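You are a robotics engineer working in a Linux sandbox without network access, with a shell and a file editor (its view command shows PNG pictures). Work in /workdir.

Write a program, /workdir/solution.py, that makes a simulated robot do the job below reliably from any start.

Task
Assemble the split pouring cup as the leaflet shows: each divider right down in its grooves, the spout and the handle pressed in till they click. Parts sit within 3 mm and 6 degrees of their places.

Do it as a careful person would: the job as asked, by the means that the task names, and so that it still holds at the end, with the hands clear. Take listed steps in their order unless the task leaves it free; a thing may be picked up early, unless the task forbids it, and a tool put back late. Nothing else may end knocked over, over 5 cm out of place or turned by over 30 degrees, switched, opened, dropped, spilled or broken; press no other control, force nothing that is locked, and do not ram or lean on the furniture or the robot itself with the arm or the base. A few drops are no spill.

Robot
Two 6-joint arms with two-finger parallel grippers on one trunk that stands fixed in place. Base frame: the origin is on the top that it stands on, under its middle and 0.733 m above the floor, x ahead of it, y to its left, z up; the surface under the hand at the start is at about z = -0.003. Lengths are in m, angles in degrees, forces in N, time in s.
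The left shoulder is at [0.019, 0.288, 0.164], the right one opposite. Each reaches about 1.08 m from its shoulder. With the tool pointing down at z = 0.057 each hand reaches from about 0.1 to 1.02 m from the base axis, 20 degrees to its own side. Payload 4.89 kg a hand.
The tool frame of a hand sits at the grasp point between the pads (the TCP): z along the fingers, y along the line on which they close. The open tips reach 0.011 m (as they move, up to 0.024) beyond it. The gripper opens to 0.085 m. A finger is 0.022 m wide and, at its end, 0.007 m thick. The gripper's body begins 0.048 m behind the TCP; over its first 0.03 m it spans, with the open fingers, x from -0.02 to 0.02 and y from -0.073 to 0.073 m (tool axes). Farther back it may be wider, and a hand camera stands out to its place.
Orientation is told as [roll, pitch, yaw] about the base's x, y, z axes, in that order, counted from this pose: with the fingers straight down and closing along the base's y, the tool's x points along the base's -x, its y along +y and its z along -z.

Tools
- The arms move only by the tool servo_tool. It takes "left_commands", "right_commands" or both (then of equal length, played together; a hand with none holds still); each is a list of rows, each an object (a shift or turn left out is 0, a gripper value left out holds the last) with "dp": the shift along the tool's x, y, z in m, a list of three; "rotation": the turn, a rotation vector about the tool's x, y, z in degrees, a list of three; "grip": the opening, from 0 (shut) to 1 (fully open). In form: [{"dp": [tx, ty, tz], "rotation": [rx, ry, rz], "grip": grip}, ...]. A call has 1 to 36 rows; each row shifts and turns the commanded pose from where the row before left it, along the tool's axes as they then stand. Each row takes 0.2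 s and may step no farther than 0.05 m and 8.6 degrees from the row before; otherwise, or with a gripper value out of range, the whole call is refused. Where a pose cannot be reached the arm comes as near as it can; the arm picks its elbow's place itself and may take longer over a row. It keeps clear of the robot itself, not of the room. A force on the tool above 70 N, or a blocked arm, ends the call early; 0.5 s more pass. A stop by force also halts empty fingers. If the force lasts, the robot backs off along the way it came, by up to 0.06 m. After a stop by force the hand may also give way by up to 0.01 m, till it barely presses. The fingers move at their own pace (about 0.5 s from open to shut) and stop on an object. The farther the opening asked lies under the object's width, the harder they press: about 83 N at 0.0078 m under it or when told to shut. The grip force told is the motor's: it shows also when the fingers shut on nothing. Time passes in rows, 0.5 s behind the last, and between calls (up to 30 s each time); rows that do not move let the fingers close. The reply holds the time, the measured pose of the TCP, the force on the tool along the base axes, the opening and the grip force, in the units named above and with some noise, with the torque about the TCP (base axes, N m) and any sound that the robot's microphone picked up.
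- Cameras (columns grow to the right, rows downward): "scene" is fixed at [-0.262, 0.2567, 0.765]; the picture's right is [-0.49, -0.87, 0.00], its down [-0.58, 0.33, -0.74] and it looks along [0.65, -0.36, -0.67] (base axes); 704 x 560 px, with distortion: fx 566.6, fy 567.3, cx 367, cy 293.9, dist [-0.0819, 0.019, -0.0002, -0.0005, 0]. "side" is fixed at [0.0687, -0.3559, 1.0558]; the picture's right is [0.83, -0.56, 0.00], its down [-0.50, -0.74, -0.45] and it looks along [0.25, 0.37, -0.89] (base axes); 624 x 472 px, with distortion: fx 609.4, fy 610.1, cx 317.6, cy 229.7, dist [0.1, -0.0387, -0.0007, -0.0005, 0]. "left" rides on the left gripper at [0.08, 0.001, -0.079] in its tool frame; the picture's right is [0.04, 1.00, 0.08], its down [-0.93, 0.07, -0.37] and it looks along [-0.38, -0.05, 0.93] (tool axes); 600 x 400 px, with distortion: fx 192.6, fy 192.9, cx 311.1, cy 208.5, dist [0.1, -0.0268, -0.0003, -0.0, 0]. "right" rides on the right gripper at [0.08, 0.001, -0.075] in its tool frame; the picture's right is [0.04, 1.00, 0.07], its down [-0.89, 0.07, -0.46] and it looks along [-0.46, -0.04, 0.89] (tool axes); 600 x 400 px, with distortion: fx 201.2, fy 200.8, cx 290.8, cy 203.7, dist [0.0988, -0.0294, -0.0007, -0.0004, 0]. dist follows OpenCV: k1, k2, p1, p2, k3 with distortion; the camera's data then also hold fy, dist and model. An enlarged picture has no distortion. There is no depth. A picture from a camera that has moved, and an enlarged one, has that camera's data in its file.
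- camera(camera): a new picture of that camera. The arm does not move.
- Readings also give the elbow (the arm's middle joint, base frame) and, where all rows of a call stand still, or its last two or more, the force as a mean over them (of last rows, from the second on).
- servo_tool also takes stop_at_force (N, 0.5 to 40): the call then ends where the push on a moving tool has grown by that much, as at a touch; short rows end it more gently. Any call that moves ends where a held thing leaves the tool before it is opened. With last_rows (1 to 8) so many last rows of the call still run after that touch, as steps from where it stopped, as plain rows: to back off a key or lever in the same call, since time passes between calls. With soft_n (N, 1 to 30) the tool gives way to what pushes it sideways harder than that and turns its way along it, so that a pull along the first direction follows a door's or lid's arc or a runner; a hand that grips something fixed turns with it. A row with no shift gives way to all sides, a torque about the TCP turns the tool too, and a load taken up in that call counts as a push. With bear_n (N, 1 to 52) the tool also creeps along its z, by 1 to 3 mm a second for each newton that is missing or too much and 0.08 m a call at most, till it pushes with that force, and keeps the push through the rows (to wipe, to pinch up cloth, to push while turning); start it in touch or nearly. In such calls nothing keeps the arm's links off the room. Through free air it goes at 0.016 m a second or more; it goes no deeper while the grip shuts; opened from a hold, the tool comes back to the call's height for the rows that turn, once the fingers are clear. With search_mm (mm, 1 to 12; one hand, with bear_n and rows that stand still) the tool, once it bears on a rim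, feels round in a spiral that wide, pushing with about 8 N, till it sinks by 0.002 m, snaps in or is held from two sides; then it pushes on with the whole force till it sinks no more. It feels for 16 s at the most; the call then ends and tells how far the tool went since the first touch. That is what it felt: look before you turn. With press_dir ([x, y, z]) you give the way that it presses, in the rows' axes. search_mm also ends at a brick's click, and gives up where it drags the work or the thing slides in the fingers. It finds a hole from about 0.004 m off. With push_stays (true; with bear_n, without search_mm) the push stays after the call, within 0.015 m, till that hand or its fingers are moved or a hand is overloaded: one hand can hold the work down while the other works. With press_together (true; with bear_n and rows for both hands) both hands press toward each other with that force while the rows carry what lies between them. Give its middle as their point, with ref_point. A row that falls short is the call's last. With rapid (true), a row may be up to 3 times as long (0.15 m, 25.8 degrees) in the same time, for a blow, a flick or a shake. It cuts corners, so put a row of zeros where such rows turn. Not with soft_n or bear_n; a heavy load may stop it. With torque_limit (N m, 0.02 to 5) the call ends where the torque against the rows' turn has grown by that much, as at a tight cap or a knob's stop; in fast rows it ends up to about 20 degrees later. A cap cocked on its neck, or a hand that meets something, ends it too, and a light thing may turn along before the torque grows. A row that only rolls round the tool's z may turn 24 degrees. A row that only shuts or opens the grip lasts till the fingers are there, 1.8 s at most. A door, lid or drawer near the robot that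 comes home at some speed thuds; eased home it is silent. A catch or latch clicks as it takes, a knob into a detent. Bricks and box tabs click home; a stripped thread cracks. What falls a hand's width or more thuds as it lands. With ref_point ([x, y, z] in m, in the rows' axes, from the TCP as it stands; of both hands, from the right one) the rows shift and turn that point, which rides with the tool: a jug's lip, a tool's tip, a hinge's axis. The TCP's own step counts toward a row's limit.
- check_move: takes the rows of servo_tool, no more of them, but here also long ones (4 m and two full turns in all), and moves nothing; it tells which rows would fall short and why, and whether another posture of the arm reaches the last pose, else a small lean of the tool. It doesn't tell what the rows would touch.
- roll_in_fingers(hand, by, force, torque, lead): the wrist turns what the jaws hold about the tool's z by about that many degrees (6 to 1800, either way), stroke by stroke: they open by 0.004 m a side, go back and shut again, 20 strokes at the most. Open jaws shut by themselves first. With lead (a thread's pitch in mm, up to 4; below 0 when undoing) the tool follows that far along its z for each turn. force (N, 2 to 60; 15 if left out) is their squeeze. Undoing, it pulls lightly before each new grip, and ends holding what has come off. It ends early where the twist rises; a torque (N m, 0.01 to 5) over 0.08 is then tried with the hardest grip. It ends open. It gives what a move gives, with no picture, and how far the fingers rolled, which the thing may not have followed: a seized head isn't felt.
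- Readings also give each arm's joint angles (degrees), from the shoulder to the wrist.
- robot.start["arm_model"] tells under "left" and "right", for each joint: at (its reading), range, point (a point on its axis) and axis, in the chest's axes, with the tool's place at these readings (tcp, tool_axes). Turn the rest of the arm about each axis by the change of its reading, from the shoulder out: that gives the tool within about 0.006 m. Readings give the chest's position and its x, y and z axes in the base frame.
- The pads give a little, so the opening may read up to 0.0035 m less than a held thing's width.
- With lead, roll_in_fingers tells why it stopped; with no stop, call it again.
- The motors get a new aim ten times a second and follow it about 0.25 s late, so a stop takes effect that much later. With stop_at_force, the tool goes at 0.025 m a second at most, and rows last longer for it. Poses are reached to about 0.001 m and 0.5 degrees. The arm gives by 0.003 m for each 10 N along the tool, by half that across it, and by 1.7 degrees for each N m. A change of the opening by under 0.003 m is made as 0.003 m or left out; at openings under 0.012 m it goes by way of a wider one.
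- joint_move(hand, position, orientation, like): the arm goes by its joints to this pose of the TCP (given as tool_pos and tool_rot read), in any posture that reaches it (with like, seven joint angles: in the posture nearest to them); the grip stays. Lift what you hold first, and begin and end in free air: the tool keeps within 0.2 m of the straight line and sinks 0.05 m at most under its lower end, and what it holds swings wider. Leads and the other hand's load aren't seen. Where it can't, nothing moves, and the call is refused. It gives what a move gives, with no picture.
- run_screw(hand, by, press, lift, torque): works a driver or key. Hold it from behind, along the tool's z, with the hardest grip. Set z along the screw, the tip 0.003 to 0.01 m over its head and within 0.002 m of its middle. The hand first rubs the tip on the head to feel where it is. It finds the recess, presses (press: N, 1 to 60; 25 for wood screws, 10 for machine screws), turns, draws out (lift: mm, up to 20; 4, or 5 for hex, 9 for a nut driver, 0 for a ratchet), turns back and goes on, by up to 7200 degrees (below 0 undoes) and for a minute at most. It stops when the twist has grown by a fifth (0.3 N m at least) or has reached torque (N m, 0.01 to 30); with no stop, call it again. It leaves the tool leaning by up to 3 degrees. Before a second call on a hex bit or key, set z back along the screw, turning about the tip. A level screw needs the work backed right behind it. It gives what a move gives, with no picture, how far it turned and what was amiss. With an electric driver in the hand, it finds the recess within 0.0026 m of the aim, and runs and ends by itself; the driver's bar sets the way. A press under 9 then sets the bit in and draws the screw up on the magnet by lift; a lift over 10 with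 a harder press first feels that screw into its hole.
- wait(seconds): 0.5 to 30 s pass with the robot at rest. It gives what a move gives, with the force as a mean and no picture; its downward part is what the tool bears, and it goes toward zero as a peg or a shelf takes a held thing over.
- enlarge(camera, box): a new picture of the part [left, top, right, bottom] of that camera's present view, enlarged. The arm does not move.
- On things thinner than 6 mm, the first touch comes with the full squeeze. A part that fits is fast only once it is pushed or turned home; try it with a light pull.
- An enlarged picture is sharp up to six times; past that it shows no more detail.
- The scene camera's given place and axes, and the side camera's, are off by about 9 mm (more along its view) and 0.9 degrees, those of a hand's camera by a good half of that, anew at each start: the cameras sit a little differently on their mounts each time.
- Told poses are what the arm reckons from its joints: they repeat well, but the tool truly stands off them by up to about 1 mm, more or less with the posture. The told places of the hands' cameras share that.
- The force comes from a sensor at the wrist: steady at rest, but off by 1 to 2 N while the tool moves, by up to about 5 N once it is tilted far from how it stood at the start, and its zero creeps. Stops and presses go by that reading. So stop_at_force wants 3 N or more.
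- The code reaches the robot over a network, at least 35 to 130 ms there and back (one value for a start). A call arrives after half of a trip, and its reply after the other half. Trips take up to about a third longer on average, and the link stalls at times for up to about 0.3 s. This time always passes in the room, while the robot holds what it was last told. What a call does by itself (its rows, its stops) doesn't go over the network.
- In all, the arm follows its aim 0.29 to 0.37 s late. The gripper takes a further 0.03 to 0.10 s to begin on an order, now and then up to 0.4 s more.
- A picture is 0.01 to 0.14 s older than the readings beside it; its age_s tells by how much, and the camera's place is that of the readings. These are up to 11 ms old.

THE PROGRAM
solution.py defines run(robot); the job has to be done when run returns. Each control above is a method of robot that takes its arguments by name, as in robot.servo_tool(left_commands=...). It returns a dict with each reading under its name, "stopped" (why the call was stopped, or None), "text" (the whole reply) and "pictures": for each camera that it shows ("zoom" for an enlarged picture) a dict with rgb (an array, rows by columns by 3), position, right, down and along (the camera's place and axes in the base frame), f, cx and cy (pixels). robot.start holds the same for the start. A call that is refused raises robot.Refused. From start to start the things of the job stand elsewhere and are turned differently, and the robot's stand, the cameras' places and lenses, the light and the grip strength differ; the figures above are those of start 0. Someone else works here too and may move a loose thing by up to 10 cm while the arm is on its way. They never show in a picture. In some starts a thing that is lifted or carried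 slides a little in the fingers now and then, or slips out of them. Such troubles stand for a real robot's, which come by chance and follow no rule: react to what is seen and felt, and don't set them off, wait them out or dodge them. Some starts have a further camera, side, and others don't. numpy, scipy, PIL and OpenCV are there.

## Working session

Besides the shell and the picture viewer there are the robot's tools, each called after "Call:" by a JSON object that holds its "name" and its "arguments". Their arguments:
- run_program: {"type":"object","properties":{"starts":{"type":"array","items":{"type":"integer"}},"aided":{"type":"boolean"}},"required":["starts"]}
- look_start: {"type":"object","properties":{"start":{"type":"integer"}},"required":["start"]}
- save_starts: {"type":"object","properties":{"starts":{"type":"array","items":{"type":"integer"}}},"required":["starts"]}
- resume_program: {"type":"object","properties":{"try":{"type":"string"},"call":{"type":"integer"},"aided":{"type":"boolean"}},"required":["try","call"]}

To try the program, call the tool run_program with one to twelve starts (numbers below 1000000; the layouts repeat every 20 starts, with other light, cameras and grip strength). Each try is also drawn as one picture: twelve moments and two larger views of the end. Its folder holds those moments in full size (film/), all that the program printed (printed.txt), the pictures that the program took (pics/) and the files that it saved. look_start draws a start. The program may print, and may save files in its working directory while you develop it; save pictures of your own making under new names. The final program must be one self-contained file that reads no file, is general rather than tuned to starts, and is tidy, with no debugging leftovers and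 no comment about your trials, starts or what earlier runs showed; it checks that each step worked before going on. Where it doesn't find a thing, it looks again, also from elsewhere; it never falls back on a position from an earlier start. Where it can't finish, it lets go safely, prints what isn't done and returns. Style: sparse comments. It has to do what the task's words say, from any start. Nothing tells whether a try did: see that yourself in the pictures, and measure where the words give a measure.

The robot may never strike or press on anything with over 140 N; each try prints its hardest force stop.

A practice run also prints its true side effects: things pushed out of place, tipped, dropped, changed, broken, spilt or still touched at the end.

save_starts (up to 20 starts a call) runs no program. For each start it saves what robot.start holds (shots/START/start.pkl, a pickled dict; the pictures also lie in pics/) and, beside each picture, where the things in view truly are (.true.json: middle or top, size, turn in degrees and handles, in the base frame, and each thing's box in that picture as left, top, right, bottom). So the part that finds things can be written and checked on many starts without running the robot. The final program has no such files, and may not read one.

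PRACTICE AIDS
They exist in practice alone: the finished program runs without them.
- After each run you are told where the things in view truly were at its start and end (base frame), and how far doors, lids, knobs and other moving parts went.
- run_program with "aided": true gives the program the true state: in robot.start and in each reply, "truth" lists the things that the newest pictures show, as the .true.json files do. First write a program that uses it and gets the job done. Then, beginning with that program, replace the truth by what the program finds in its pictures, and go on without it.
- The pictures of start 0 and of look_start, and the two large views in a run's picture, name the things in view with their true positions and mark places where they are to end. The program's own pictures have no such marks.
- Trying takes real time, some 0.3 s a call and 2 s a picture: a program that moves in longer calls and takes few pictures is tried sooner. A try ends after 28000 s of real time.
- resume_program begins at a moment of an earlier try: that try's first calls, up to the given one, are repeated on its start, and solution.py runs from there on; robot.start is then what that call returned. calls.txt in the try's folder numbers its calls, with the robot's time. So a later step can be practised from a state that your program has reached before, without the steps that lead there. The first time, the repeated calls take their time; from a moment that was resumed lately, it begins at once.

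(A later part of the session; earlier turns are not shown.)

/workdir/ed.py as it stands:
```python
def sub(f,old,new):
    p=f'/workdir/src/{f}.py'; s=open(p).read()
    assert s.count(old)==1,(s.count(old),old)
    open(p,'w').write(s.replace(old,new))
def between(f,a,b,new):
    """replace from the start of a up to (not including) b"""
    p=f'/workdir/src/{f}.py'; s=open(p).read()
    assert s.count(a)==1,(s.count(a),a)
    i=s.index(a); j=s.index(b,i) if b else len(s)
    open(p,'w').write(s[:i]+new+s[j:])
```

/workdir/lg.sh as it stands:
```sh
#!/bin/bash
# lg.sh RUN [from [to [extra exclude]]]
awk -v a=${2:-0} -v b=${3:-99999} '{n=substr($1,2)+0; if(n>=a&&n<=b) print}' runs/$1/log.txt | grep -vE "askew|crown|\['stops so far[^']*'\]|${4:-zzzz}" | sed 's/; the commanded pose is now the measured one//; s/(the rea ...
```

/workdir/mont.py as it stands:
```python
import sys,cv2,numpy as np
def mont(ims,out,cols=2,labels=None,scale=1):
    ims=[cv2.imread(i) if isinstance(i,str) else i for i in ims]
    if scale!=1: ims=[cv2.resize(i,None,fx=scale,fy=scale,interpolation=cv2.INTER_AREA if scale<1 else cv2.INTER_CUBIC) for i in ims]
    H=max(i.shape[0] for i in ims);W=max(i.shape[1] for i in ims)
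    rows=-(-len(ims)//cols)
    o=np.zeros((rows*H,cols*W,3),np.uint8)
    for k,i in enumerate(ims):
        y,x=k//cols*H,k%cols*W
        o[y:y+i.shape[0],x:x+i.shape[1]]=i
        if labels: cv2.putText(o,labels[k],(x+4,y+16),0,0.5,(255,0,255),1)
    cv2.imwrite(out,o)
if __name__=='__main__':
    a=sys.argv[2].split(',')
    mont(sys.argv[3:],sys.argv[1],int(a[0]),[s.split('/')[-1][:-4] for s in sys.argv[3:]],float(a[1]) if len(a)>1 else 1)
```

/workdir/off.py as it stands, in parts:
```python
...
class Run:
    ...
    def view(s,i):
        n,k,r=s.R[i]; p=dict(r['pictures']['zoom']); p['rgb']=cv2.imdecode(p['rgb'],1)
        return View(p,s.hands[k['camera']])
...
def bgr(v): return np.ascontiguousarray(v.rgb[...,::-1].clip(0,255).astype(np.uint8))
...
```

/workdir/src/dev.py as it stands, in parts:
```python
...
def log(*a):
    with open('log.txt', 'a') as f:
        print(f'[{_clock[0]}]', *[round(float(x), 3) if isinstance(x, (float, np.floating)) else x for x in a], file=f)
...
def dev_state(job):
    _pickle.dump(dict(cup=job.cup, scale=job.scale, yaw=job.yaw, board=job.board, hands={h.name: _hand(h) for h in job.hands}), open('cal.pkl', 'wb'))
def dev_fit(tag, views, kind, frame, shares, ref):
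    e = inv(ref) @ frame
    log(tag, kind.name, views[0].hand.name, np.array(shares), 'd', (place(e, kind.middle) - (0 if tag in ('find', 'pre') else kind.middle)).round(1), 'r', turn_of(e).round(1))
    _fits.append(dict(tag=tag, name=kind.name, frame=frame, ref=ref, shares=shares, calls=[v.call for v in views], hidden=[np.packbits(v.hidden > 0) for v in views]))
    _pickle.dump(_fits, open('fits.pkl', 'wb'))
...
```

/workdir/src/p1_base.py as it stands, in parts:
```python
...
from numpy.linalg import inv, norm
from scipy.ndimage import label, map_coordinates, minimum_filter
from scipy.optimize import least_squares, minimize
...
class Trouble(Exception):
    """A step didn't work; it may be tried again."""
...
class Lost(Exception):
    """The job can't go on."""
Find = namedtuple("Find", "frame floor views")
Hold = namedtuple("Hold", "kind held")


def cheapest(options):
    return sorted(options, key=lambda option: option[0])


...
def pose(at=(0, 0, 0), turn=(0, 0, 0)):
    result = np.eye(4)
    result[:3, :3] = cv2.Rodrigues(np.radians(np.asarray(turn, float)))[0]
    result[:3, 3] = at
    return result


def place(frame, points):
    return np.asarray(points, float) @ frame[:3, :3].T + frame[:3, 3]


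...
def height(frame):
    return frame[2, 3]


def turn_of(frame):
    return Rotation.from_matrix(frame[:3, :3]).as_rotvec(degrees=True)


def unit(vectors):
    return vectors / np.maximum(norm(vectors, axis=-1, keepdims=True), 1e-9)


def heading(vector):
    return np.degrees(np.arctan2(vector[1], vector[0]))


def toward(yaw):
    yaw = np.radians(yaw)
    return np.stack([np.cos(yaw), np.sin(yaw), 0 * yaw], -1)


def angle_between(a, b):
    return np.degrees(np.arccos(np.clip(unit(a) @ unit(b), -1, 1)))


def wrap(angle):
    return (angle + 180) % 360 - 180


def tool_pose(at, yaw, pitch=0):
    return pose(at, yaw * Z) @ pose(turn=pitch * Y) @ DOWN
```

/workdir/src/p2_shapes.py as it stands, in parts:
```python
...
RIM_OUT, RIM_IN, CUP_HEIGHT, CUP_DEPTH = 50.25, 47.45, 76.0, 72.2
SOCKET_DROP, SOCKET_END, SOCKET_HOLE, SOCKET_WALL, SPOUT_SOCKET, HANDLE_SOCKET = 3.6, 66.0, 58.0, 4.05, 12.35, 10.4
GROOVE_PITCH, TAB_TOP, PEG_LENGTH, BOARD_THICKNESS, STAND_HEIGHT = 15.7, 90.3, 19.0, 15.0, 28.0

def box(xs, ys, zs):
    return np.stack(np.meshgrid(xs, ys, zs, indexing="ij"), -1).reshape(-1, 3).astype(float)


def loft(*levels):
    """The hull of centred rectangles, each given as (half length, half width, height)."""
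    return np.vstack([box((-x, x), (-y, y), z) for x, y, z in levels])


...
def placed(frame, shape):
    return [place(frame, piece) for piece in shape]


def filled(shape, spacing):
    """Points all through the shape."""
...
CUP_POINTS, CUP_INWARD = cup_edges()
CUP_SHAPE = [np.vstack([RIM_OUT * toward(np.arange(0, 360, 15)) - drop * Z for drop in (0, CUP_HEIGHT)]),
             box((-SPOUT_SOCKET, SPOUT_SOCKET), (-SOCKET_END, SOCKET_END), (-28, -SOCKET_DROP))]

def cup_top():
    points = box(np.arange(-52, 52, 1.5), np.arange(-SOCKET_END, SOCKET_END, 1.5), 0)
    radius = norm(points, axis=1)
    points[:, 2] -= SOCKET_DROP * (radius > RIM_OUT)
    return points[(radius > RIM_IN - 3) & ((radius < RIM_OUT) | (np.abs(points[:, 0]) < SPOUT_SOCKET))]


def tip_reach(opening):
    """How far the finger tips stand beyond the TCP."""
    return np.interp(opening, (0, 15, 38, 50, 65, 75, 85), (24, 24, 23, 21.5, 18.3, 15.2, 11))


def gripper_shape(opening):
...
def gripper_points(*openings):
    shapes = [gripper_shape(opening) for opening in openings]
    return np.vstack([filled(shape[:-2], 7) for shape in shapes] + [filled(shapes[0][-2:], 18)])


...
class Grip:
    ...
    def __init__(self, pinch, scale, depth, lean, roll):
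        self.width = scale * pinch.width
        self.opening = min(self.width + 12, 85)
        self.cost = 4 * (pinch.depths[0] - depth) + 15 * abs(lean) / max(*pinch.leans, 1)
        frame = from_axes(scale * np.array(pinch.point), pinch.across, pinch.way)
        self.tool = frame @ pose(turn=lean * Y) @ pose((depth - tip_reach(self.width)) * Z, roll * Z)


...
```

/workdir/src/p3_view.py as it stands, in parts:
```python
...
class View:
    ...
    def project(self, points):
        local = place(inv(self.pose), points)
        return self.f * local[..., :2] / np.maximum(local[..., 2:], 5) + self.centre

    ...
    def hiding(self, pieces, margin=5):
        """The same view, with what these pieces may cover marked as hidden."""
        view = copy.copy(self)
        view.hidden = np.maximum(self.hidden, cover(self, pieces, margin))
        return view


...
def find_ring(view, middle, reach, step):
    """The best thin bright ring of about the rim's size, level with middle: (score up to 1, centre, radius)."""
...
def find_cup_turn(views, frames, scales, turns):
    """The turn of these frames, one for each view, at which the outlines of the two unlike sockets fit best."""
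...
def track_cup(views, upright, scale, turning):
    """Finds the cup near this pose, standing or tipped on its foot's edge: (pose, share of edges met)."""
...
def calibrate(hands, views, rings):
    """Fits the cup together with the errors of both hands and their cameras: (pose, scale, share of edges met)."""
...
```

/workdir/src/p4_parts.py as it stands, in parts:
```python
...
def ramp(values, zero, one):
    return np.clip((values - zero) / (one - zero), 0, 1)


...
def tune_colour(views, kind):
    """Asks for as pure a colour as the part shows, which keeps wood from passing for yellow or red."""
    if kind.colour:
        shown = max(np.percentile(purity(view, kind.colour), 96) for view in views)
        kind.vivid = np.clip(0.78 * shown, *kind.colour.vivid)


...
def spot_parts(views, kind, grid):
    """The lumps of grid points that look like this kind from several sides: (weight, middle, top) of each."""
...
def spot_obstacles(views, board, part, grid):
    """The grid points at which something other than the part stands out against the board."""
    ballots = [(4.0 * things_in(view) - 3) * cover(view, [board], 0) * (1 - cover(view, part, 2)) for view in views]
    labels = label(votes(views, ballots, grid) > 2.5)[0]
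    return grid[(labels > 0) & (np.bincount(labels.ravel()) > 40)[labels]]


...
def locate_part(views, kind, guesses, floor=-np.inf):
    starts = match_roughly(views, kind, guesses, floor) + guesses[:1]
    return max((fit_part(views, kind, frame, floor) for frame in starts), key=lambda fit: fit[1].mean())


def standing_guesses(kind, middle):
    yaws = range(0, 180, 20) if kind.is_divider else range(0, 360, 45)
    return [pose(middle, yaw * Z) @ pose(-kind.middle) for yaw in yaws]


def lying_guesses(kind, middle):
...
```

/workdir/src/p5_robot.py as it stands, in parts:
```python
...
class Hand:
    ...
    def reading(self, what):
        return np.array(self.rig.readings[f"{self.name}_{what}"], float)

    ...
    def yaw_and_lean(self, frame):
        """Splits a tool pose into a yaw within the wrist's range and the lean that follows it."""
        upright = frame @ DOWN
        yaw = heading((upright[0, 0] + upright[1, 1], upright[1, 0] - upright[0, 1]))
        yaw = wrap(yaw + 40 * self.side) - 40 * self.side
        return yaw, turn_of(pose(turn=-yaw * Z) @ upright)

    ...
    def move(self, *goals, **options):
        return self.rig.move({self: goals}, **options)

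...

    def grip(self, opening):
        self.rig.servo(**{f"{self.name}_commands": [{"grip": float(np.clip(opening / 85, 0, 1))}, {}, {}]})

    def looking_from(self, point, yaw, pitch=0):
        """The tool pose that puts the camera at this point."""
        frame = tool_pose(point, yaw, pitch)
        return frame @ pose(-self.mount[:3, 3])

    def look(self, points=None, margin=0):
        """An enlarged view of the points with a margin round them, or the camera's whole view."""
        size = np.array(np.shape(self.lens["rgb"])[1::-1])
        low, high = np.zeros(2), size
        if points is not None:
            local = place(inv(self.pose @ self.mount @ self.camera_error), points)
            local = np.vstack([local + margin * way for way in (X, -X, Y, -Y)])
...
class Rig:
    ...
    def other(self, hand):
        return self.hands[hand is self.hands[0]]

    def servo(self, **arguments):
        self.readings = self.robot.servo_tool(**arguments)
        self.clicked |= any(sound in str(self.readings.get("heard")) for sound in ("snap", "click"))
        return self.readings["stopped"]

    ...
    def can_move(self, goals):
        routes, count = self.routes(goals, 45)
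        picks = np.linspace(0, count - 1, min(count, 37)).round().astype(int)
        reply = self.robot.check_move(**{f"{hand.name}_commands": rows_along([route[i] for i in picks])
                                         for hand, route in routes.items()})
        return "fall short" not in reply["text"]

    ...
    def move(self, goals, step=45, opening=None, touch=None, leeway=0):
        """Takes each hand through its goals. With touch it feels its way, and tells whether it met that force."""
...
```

```bash
cd /workdir && for r in 014_start2 014_start9; do echo == $r; ./lg.sh $r | grep -A1 -E "DRAG" ; done; python3 - <<'E'
from off import *
d=Run('013_start18')
V=[d.view(i) for i in (98,99,101,102,104,105)]
xs,ys=np.meshgrid(np.arange(100,-100,-.5),np.arange(100,-100,-.5),indexing='ij')
ims=[]
for v in V:
    p=v.project(place(d.board,np.stack([xs,ys,0*xs+16],-1))).astype(np.float32)
    ims.append(cv2.remap(bgr(v),p,None,cv2.INTER_CUBIC))
mont(ims,'v/a.png',3)
E
```

```text
== 014_start2
[218] DRAG 40 2 [-1.8 0.9 6.3] [-1. 0.4 5.4]
[224] again wide left [1. 0.97] d [-2.4 0.3 -6.7] r [ 0.4 11.2 -0.1]
[228] DRAG 0 2 [-1. 1.3 5.8] [0.4 2.1 4.9]
[234] again wide left [1. 0.91] d [-3.2 0.1 1.9] r [ -0.2 -14.2 0. ]
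[238] DRAG 40 5 [-2.9 2.7 13.6] [-1.4 -4. 13. ]
[244] again wide left [1. 0.77] d [-1.1 -0.2 -1.8] r [ 0.3 0.4 -0.2]
== 014_start9
```

View /workdir/v/a.png

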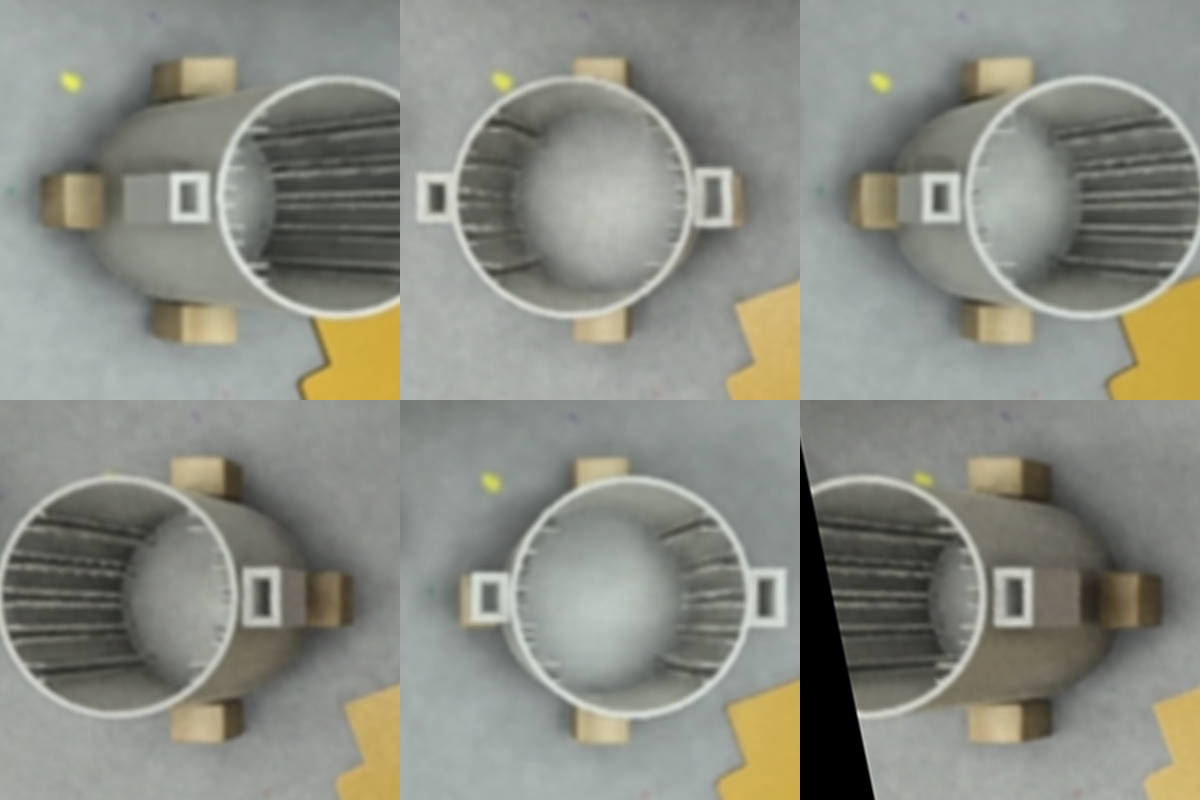

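```bash
cd /workdir && python3 - <<'E'
from ed import *
sub('p1_base','from scipy.ndimage import label, map_coordinates, minimum_filter','from scipy.ndimage import distance_transform_edt, grey_erosion, label, map_coordinates')
sub('p1_base','''Hold = namedtuple("Hold", "kind held")
''','''Hold = namedtuple("Hold", "kind held")
Grasp = namedtuple("Grasp", "hand grip tool")
''')
sub('p1_base','''def turn_of(frame):''','''def tilt(frame):
    return angle_between(frame[:3, 2], Z)


def turn_of(frame):''')
between('p2_shapes','def box(xs, ys, zs):','def loft(','''def lattice(*axes):
    return np.stack(np.meshgrid(*axes, indexing="ij"), -1).astype(float)


def box(xs, ys, zs):
    return lattice(xs, ys, zs).reshape(-1, 3)


''')
between('p2_shapes','def cup_top():','def tip_reach(','''def cup_solid():
    """Points all through the cup's wall and sockets."""
    points = filled(CUP_SHAPE, 2)
    return points[norm(points[:, :2], axis=1) > RIM_IN - 1]


CUP_SOLID = cup_solid()
CUP_BLOCKS = filled([place(pose(turn=yaw * Z), box((52, 70), (-13, 13), (0, 20))) for yaw in range(0, 360, 90)], 2)


''')
sub('p2_shapes','''        self.opening = min(self.width + 12, 85)
''','''        self.opening = min(self.width + (8 if self.width < 3 else 12), 85)
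''')
sub('p4_parts','''    """The grid points at which something other than the part stands out against the board."""''','''    """Where in the grid something other than the part stands out against the board."""''')
sub('p4_parts','''    return grid[(labels > 0) & (np.bincount(labels.ravel()) > 40)[labels]]''','''    return (labels > 0) & (np.bincount(labels.ravel()) > 200)[labels]''')
between('p5_robot','    def grip(self, opening):','    def looking_from(','''    def grip(self, opening):
        if self.rig.servo(**{f"{self.name}_commands": [{"grip": float(np.clip(opening / 85, 0, 1))}, {}, {}]}):
            self.aim = self.told

    def let_go(self, by):
        """Opens by about so much, and farther while the fingers still squeeze."""
        start, self.holding = self.opening, None
        for more in (0, 1.5, 3.5, 7, 12):
            self.grip(start + by + more)
            log('released', self.opening, self.reading("grasp_force"), self.force)
            if self.reading("grasp_force") < 1.5 and self.opening > min(start + 1, 84):
                break

''')
E
git -C /workdir status >/dev/null 2>&1; mv src/p6_job.py old_p6c.py
cat > src/p6_bench.py <<'E'
# ---------------------------------------------------------------- the bench
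# The board's frame lies on the board under the cup, with x toward the leaflet.

BOARD_FRONT, BOARD_BACK, BOARD_SIDE = -189.5, 133, 408
LEAFLET_SIDE, LEAFLET_SLOPE, WALL_BEHIND_BOARD = 240, 1.45, 195
ELBOW_BEYOND_BASE, ELBOW_BEYOND_CUP = 80, 590


class Bench:
    """What is known of the things on the board, and the ways to look at them."""

    def __init__(self, rig):
        self.rig, self.hands = rig, rig.hands
        self.cup, self.upright_cup, self.board, self.scale, self.yaw = None, None, None, 1.0, 0.0
        self.seated, self.overview, self.visited = [], [], []

    def rest(self, *hands):
        goals = {}
        for hand in hands:
            at = place(pose(hand.base, self.yaw * Z), (330, -150 * hand.side, 420))
            if norm(at - hand.pose[:3, 3]) > 10:
                goals[hand] = [tool_pose(at, self.yaw - 60 * hand.side)]
        if goals:
            self.rig.move(goals, leeway=100)

    def on_board(self, points):
        return np.moveaxis(place(inv(self.board), points), -1, 0)

    def inside_edge(self, points):
        """How far inside the board's edge the points lie."""
        x, y, _ = self.on_board(points) / self.scale
        return self.scale * np.min([x - BOARD_FRONT, BOARD_BACK - x, BOARD_SIDE - np.abs(y)], 0)

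    def above_ground(self, points):
        return self.on_board(points)[2] + BOARD_THICKNESS * (self.inside_edge(points) < -2.5)

    def meets_backdrop(self, points):
        x, y, z = self.on_board(points)
        behind = x + 0.12 * z + 2 - self.scale * BOARD_BACK
        on_leaflet = (np.abs(y) < LEAFLET_SIDE) & (z + BOARD_THICKNESS < LEAFLET_SLOPE * behind)
        return on_leaflet | (behind > WALL_BEHIND_BOARD)

    def aloft(self, tool, load=np.zeros((0, 3))):
        """The tool pose at the height where it and its load (in the tool's frame) clear all that is on the board."""
        points = place(tool, np.vstack(gripper_shape(0) + gripper_shape(85) + [load]))
        return pose((height(self.cup) + 40 - points[:, 2].min()) * Z) @ tool

    def effort(self, hand, *tools):
        """What speaks against these tool poses: the leaflet and wall behind, a wall beside, the wrist's range."""
        room = max(ELBOW_BEYOND_BASE, ELBOW_BEYOND_CUP - abs(self.on_board(hand.base)[1]))
        costs = []
        for tool in tools:
            elbow = hand.elbow(tool)
            if elbow is None or self.meets_backdrop(place(tool, gripper_points(20))).any():
                return np.inf
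            costs.append(10 * max(hand.side * elbow @ self.board[:3, 1] - room, 0)
                         + 10 * (abs(hand.yaw_and_lean(tool)[0] + 40 * hand.side) / 100) ** 4
                         + norm((tool[:3, 3] - hand.base)[:2]) / 10)
        return max(costs)

    def spot_cup(self):
        """Looks down on the table, from one place after another, for the cup's rim."""
        level = BOARD_THICKNESS + CUP_HEIGHT if self.cup is None else height(self.cup)
        self.rig.move({hand: [pose(max(345 - height(hand.pose), 0) * Z) @ hand.pose] for hand in self.hands}, opening=85)
        for x, y in ((340, 170), (280, 260), (390, 200)):
            self.rig.move({hand: [hand.looking_from((x, hand.side * y, 435), 0, 15)] for hand in self.hands})
            rings = []
            for hand in self.hands:
                middle = np.array([x, hand.side * (y - 110), level])
                rings.append(find_ring(hand.look([middle], 200), middle, 200, 1.0))
            yield from (centre for score, centre, _ in cheapest(rings)[::-1] if score > 0.4)

    def survey_cup(self):
        """Views the cup from all sides with both hands. The first time, that also calibrates their cameras."""
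        for middle in self.spot_cup():
            views, rings = [], []
            for hand in self.hands:
                self.rest(self.rig.other(hand))
                for yaw, pitch, back, rise in ((0, 22, 10, 200), (60, 0, 60, 150), (0, -22, 110, 125),
                                               (-90, 0, 80, 160), (-135, -15, 230, 200)):
                    yaw *= hand.side
                    hand.move(hand.looking_from(middle - back * toward(yaw) + rise * Z, yaw, pitch), leeway=60)
                    view = hand.look(middle + 70 * toward(np.arange(0, 360, 30)), 12 if views else 25)
                    ring = find_ring(view, middle, 30, 0.5)
                    if ring[0] > (0.55 if self.cup is None else 0.35):
                        middle = middle if views else ring[1]
                        views.append(view)
                        rings.append(ring)
            if all(sum(view.hand is hand for view in views) >= 4 for hand in self.hands):
                if (self.take_bearings if self.cup is None else self.regain_cup)(views, rings):
                    return
        raise Trouble("the cup wasn't found")

    def take_bearings(self, views, rings):
        cup, self.scale, share = calibrate(self.hands, views, rings)
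        log('cup', cup[:3, 3], heading(cup[:3, 0]), self.scale, share, len(views), self.hands[0].offset)
        if share < 0.55:
            return False
        self.cup, self.upright_cup, self.yaw = cup, cup, wrap(2 * heading(cup[:3, 0])) / 2
        self.board = pose(cup[:3, 3] - self.scale * CUP_HEIGHT * Z, self.yaw * Z)
        ring = place(self.board, 100 * toward(np.arange(0, 360, 3)))
        for hand in self.hands:
            colours = [view.colours(view.project(ring)) for view in views if view.hand is hand]
            hand.white = np.nanmedian(np.vstack(colours), 0)
        dev_state(self)
        return True

    def regain_cup(self, views, rings):
        centres = [centre for _, centre, _ in rings]
        yaw = find_cup_turn(views, [pose(at) for at in centres], [self.scale] * len(views), np.arange(-180, 180, 0.5))
        return self.refit_cup(views, [], True, pose(np.median(centres, 0), yaw * Z))

    def refit_cup(self, views, pieces, turning, guess=None):
        """Takes the cup's pose anew from these views, in which the pieces hide some of it; tells if it was there."""
        pieces = [np.maximum(piece, (-np.inf, -np.inf, height(self.cup) - 5)) for piece in pieces + self.seated_pieces()]
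        cup, share = track_cup([view.hiding(pieces) for view in views], self.upright_cup if guess is None else guess,
                               self.scale, turning)
        log('cup moved', (inv(self.cup) @ cup)[:3, 3], turn_of(inv(self.cup) @ cup), share)
        if share < 0.5:
            return False
        self.cup = cup
        if tilt(cup) < 0.1:
            self.upright_cup, shift = cup, (cup - self.board)[:3, 3] * (1, 1, 0)
            if 4 < norm(shift) < 15:  # the blocks hold the cup, so the board went with it
                self.board = pose(shift) @ self.board
        return True

    def cup_pieces(self):
        return [place(self.cup, self.scale * piece) for piece in CUP_SHAPE]

    def seated_pieces(self, only=None):
        return [place(self.cup @ seat, piece) for kind, seat in self.seated if only in (None, kind)
                for piece in kind.shape]

    def watch(self, watcher, points):
        """Two slanting views of the points and the cup."""
        yaws = [self.yaw - watcher.side * yaw for yaw in (112, 158)]
        yaws.sort(key=lambda yaw: abs(yaw - watcher.yaw_and_lean(watcher.pose)[0]))
        middle = np.maximum(points.mean(0), (-np.inf, -np.inf, height(self.cup)))
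        views = []
        for yaw in yaws:
            for back in (240, 290, 340):
                post = watcher.looking_from(middle - back * toward(yaw) + 195 * Z, yaw, -15)
                if self.rig.can_move({watcher: [post]}):
                    break
            watcher.move(post, opening=85, leeway=100)
            views.append(watcher.look(np.vstack([points, place(self.cup, CUP_POINTS)]), 12))
        watcher.move(pose((back - 320) * toward(yaw)) @ watcher.pose, leeway=100)
        return views

    def scan(self):
        self.overview, self.visited = [], []
        for places in ((340, -70), (210, -210), (70, -340)):
            self.rig.move({hand: [hand.looking_from(place(self.board, (0, y, 385)), self.yaw, 18)]
                           for hand, y in zip(self.hands, places)}, opening=85, leeway=100)
            self.overview += [hand.look() for hand in self.hands]

    def sightings(self, kind):
        """(Middle, top) of what looks like a loose part of this kind, the likeliest first."""
        grid = place(self.board, lattice(np.arange(BOARD_FRONT - 60, BOARD_BACK + 20, 4),
                                         np.arange(-BOARD_SIDE - 40, BOARD_SIDE + 40, 4),
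                                         np.arange(-BOARD_THICKNESS, 130, 4)))
        known = self.seated_pieces(kind) if kind.colour else self.cup_pieces() + self.seated_pieces()
        ranked = []
        for weight, middle, top in spot_parts([view.hiding(known, 1) for view in self.overview], kind, grid):
            x, y, z = self.on_board(middle)
            on_board = self.inside_edge(middle) > 0 and x < BOARD_BACK - 15
            in_cup = np.hypot(x, y) < RIM_IN and z > CUP_HEIGHT / 2
            if all(norm((middle - point)[:2]) > 30 for point in self.visited):
                ranked.append((-weight * (20 if in_cup else 1 if on_board else 0.1), middle, top))
        log('lumps', kind.name, [(int(-w), *self.on_board(m).round().astype(int)) for w, m, _ in cheapest(ranked)[:5]])
        return [sighting[1:] for sighting in cheapest(ranked)[:4]]

    def close_ups(self, middle, top):
        above = np.append(middle[:2], max(height(self.board) + 235, top + 125))
        plans = []
        for hand, turn in itertools.product(self.hands, (0, 50, 130)):
            yaw = self.yaw - hand.side * turn
            tools = [hand.looking_from(above - 65 * toward(yaw) + aside * toward(yaw + 90 * hand.side), yaw)
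                     for aside in (-95, 85)]
            plans.append((self.effort(hand, *tools) + turn / 2, hand, tools))
        for effort, hand, tools in cheapest(plans):
            if effort < 400:
                self.rest(self.rig.other(hand))
                if self.rig.can_move({hand: tools}):
                    views = []
                    for tool in tools:
                        hand.move(tool, opening=85)
                        views.append(hand.look([middle], 80))
                    return views
        return []

    def examine(self, kind, middle, top):
        views = self.close_ups(middle, top)
        if not views:
            return None
        tune_colour(views, kind)
        views = [view.hiding(self.seated_pieces(kind), 1) for view in views]
        trials = [(height(self.board) + STAND_HEIGHT, standing_guesses(kind, middle)),
                  (-np.inf, lying_guesses(kind, middle))]
        if kind.is_divider and norm((middle - self.cup[:3, 3])[:2]) < RIM_OUT:
            trials[0] = height(self.cup) - 3, standing_guesses(kind, np.append(middle[:2], top - TAB_TOP / 2))
        fits = []
        for floor, guesses in trials:
            frame, shares = locate_part(views, kind, [fit.frame for _, fit in fits] + guesses, floor)
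            dev_fit('find', views, kind, frame, shares, self.board)
            fits.append((-shares.mean(), Find(frame, floor, views)))
            if shares.mean() > 0.65 and tilt(frame) < 8:
                break
        share, found = cheapest(fits)[0]
        return found if -share > 0.45 else None

    def find(self, kind):
        for again in range(2):
            if again or not self.overview:
                self.scan()
            on_cup = [(place(self.cup, 15 * Z), height(self.cup) + 30)] if again else []
            for middle, top in self.sightings(kind) + on_cup:
                found = self.examine(kind, middle, top)
                if found:
                    self.visited.append(middle)
                    return found
        raise Lost(f"no {kind.name} was found")


E
cat > src/p7_terrain.py <<'E'
class Terrain:
    """A part that was found, and the room that is left round it."""

    CELL = 3

    def __init__(self, bench, kind, found):
        self.bench, self.kind, self.found = bench, kind, found
        self.points, self.middle = place(found.frame, kind.points), place(found.frame, kind.middle)
        x, y, _ = place(inv(bench.cup), self.points).T / bench.scale
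        rise = bench.above_ground(self.points)
        self.on_cup = np.hypot(x, y).min() < (SOCKET_END if rise.min() > 50 else 0) or np.hypot(x, y).mean() < RIM_IN
        self.flat = kind.is_divider and np.ptp(self.points[:, 2]) < 8
        self.standing = tilt(found.frame) < 8 and not self.on_cup

    @cached_property
    def field(self):
        bench, kind, found = self.bench, self.kind, self.found
        corner = bench.board @ pose((BOARD_FRONT - 70, bench.on_board(self.middle)[1] - 270, -BOARD_THICKNESS))
        grid = place(corner, self.CELL * lattice(range(150), range(180), range(48)))
        grid[..., 2] = np.maximum(grid[..., 2], height(bench.board) + 9)  # stains lie flat, things rise
        views = [view.hiding(bench.cup_pieces() + bench.seated_pieces()) for view in bench.overview + found.views]
        board = place(bench.board, bench.scale * box((BOARD_FRONT + 5, BOARD_BACK - 5), (5 - BOARD_SIDE, BOARD_SIDE - 5), 0))
        taken = spot_obstacles(views, board, placed(found.frame, kind.shape), grid)
        known = [place(bench.cup, bench.scale * CUP_SOLID), place(bench.board, bench.scale * CUP_BLOCKS)]
        known += [place(bench.cup @ seat, part.points) for part, seat in bench.seated]
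        cells = np.round(place(inv(corner), np.vstack(known)) / self.CELL).astype(int)
        taken[tuple(cells[((cells >= 0) & (cells < taken.shape)).all(1)].T)] = True
        return corner, ramp(self.CELL * distance_transform_edt(~taken), 10, 1.5) ** 2

    def crowding(self, points):
        """For each point: from 0 if it is well clear of the other things to 1 if it meets one."""
        corner, values = self.field
        return map_coordinates(values, np.moveaxis(place(inv(corner), points), -1, 0) / self.CELL, order=1)

    def hindrance(self, tool, *openings):
        """What speaks against moving in along the fingers to this pose; from 100 on they are likely to touch."""
        if self.standing:
            return 0
        points = np.vstack([place(tool @ pose(-back * Z), gripper_points(*openings)) for back in (0, 17, 35)])
        if self.bench.above_ground(points).min() < 0.8:
            return np.inf
        crowding = self.crowding(points)
        return 90 * crowding.max() + 5 * np.sqrt(crowding.sum())

    def way_out(self, tool):
        """The first shift of the gripped part, after which it can go straight up without taking anything along."""
        if self.standing:
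            return 25 * Z
        normal = self.found.frame[:3, 1]
        slopes = [unit(Z - normal * normal[2]), self.found.frame[:3, 2] * np.sign(self.found.frame[2, 2])]
        shifts = [25 * Z] + [length * slope for slope in slopes for length in (40, 80)]
        shifts += [length * (way + 0.2 * Z) for way in toward(np.arange(0, 360, 30)) for length in (15, 35)]
        points = np.vstack([self.points[::3], place(tool, gripper_points(20))[::3]])

        def cost(shift):
            path = np.vstack([np.linspace(0 * Z, shift, 7)[1:], np.linspace(shift, shift + 90 * Z, 16)[1:]])
            return (self.crowding(points + path[:, None]) ** 4).sum() + norm(shift[:2]) / 10

        return min(shifts, key=cost)

    def edge_goals(self):
        """The poses in which a flat divider juts out over the board's edge far enough to be gripped there."""
        bench, frame = self.bench, self.found.frame
        spots = [((BOARD_FRONT, y, 0), 180) for y in range(-360, 361, 30)]
        spots += [((x, side * BOARD_SIDE, 0), side * 90) for x in range(-120, 91, 30) for side in (-1, 1)]
        for (spot, outward), half_turn in itertools.product(spots, (0, 180)):
            middle = place(bench.board, bench.scale * np.array(spot) - 11 * toward(outward))
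            if all(norm((middle - hand.base)[:2]) > 190 for hand in bench.hands):
                yield np.append((middle - self.middle)[:2], wrap(bench.yaw + outward + half_turn - heading(frame[:3, 0])))

    def slides(self):
        """Ways to slide the part, the freest first, each as a list of displacements.

        A divider that lies flat on the board goes to its edge; anything else just goes where there is more room.
        """
        bench, to_edge = self.bench, self.flat and not self.on_cup
        pitch = np.array([10, 10, 15])
        half = np.array([34, 22, 12] if to_edge else [8, 8, 0])
        states = pitch * lattice(*(np.arange(-n, n + 1) for n in half))
        body = np.vstack([place(self.found.frame, filled(self.kind.shape, 16)) - self.middle,
                          45 * toward(np.arange(0, 360, 30)) + 75 * Z])
        tolls = np.zeros(states.shape[:3])
        for i, turn in enumerate(states[0, 0, :, 2]):
            middles = self.middle + states[:, :, i] * (1, 1, 0)
            points = middles[:, :, None] + place(pose(turn=turn * Z), body)
            tolls[:, :, i] = ((self.crowding(points) + bench.meets_backdrop(points)).sum(2) * 3
                              + 100 * (bench.inside_edge(middles) < 4))
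        lengths = norm(lattice(*[(-1, 0, 1)] * 3), axis=-1)
        costs = np.where(states.any(3), np.inf, 0)
        for _ in range(2 * half[0] + 10):
            costs = np.minimum(costs, grey_erosion(costs, structure=-lengths, mode="nearest") + tolls)
        goals = self.edge_goals() if to_edge else (25 if self.on_cup else 60) * toward(np.arange(0, 360, 20))
        ends = [(np.round(goal / pitch).astype(int) + half, goal) for goal in goals if (np.abs(goal) <= pitch * half).all()]
        padded = np.pad(costs, 1, constant_values=np.inf)
        for cost, cell, goal in cheapest((costs[tuple(cell)] + 6 * tolls[tuple(cell)], cell, goal) for cell, goal in ends):
            path = [goal]
            while (cell != half).any():
                around = padded[tuple(slice(i, i + 3) for i in cell)] + lengths
                cell = cell + np.unravel_index(np.where(lengths > 0, around, np.inf).argmin(), around.shape) - 1
                path.insert(0, states[tuple(cell)])
            log('slide', cost, goal, len(path))
            yield [pose(self.middle + (x, y, 0), turn * Z) @ pose(-self.middle) for x, y, turn in path]


E
```

```text
(no output)
```

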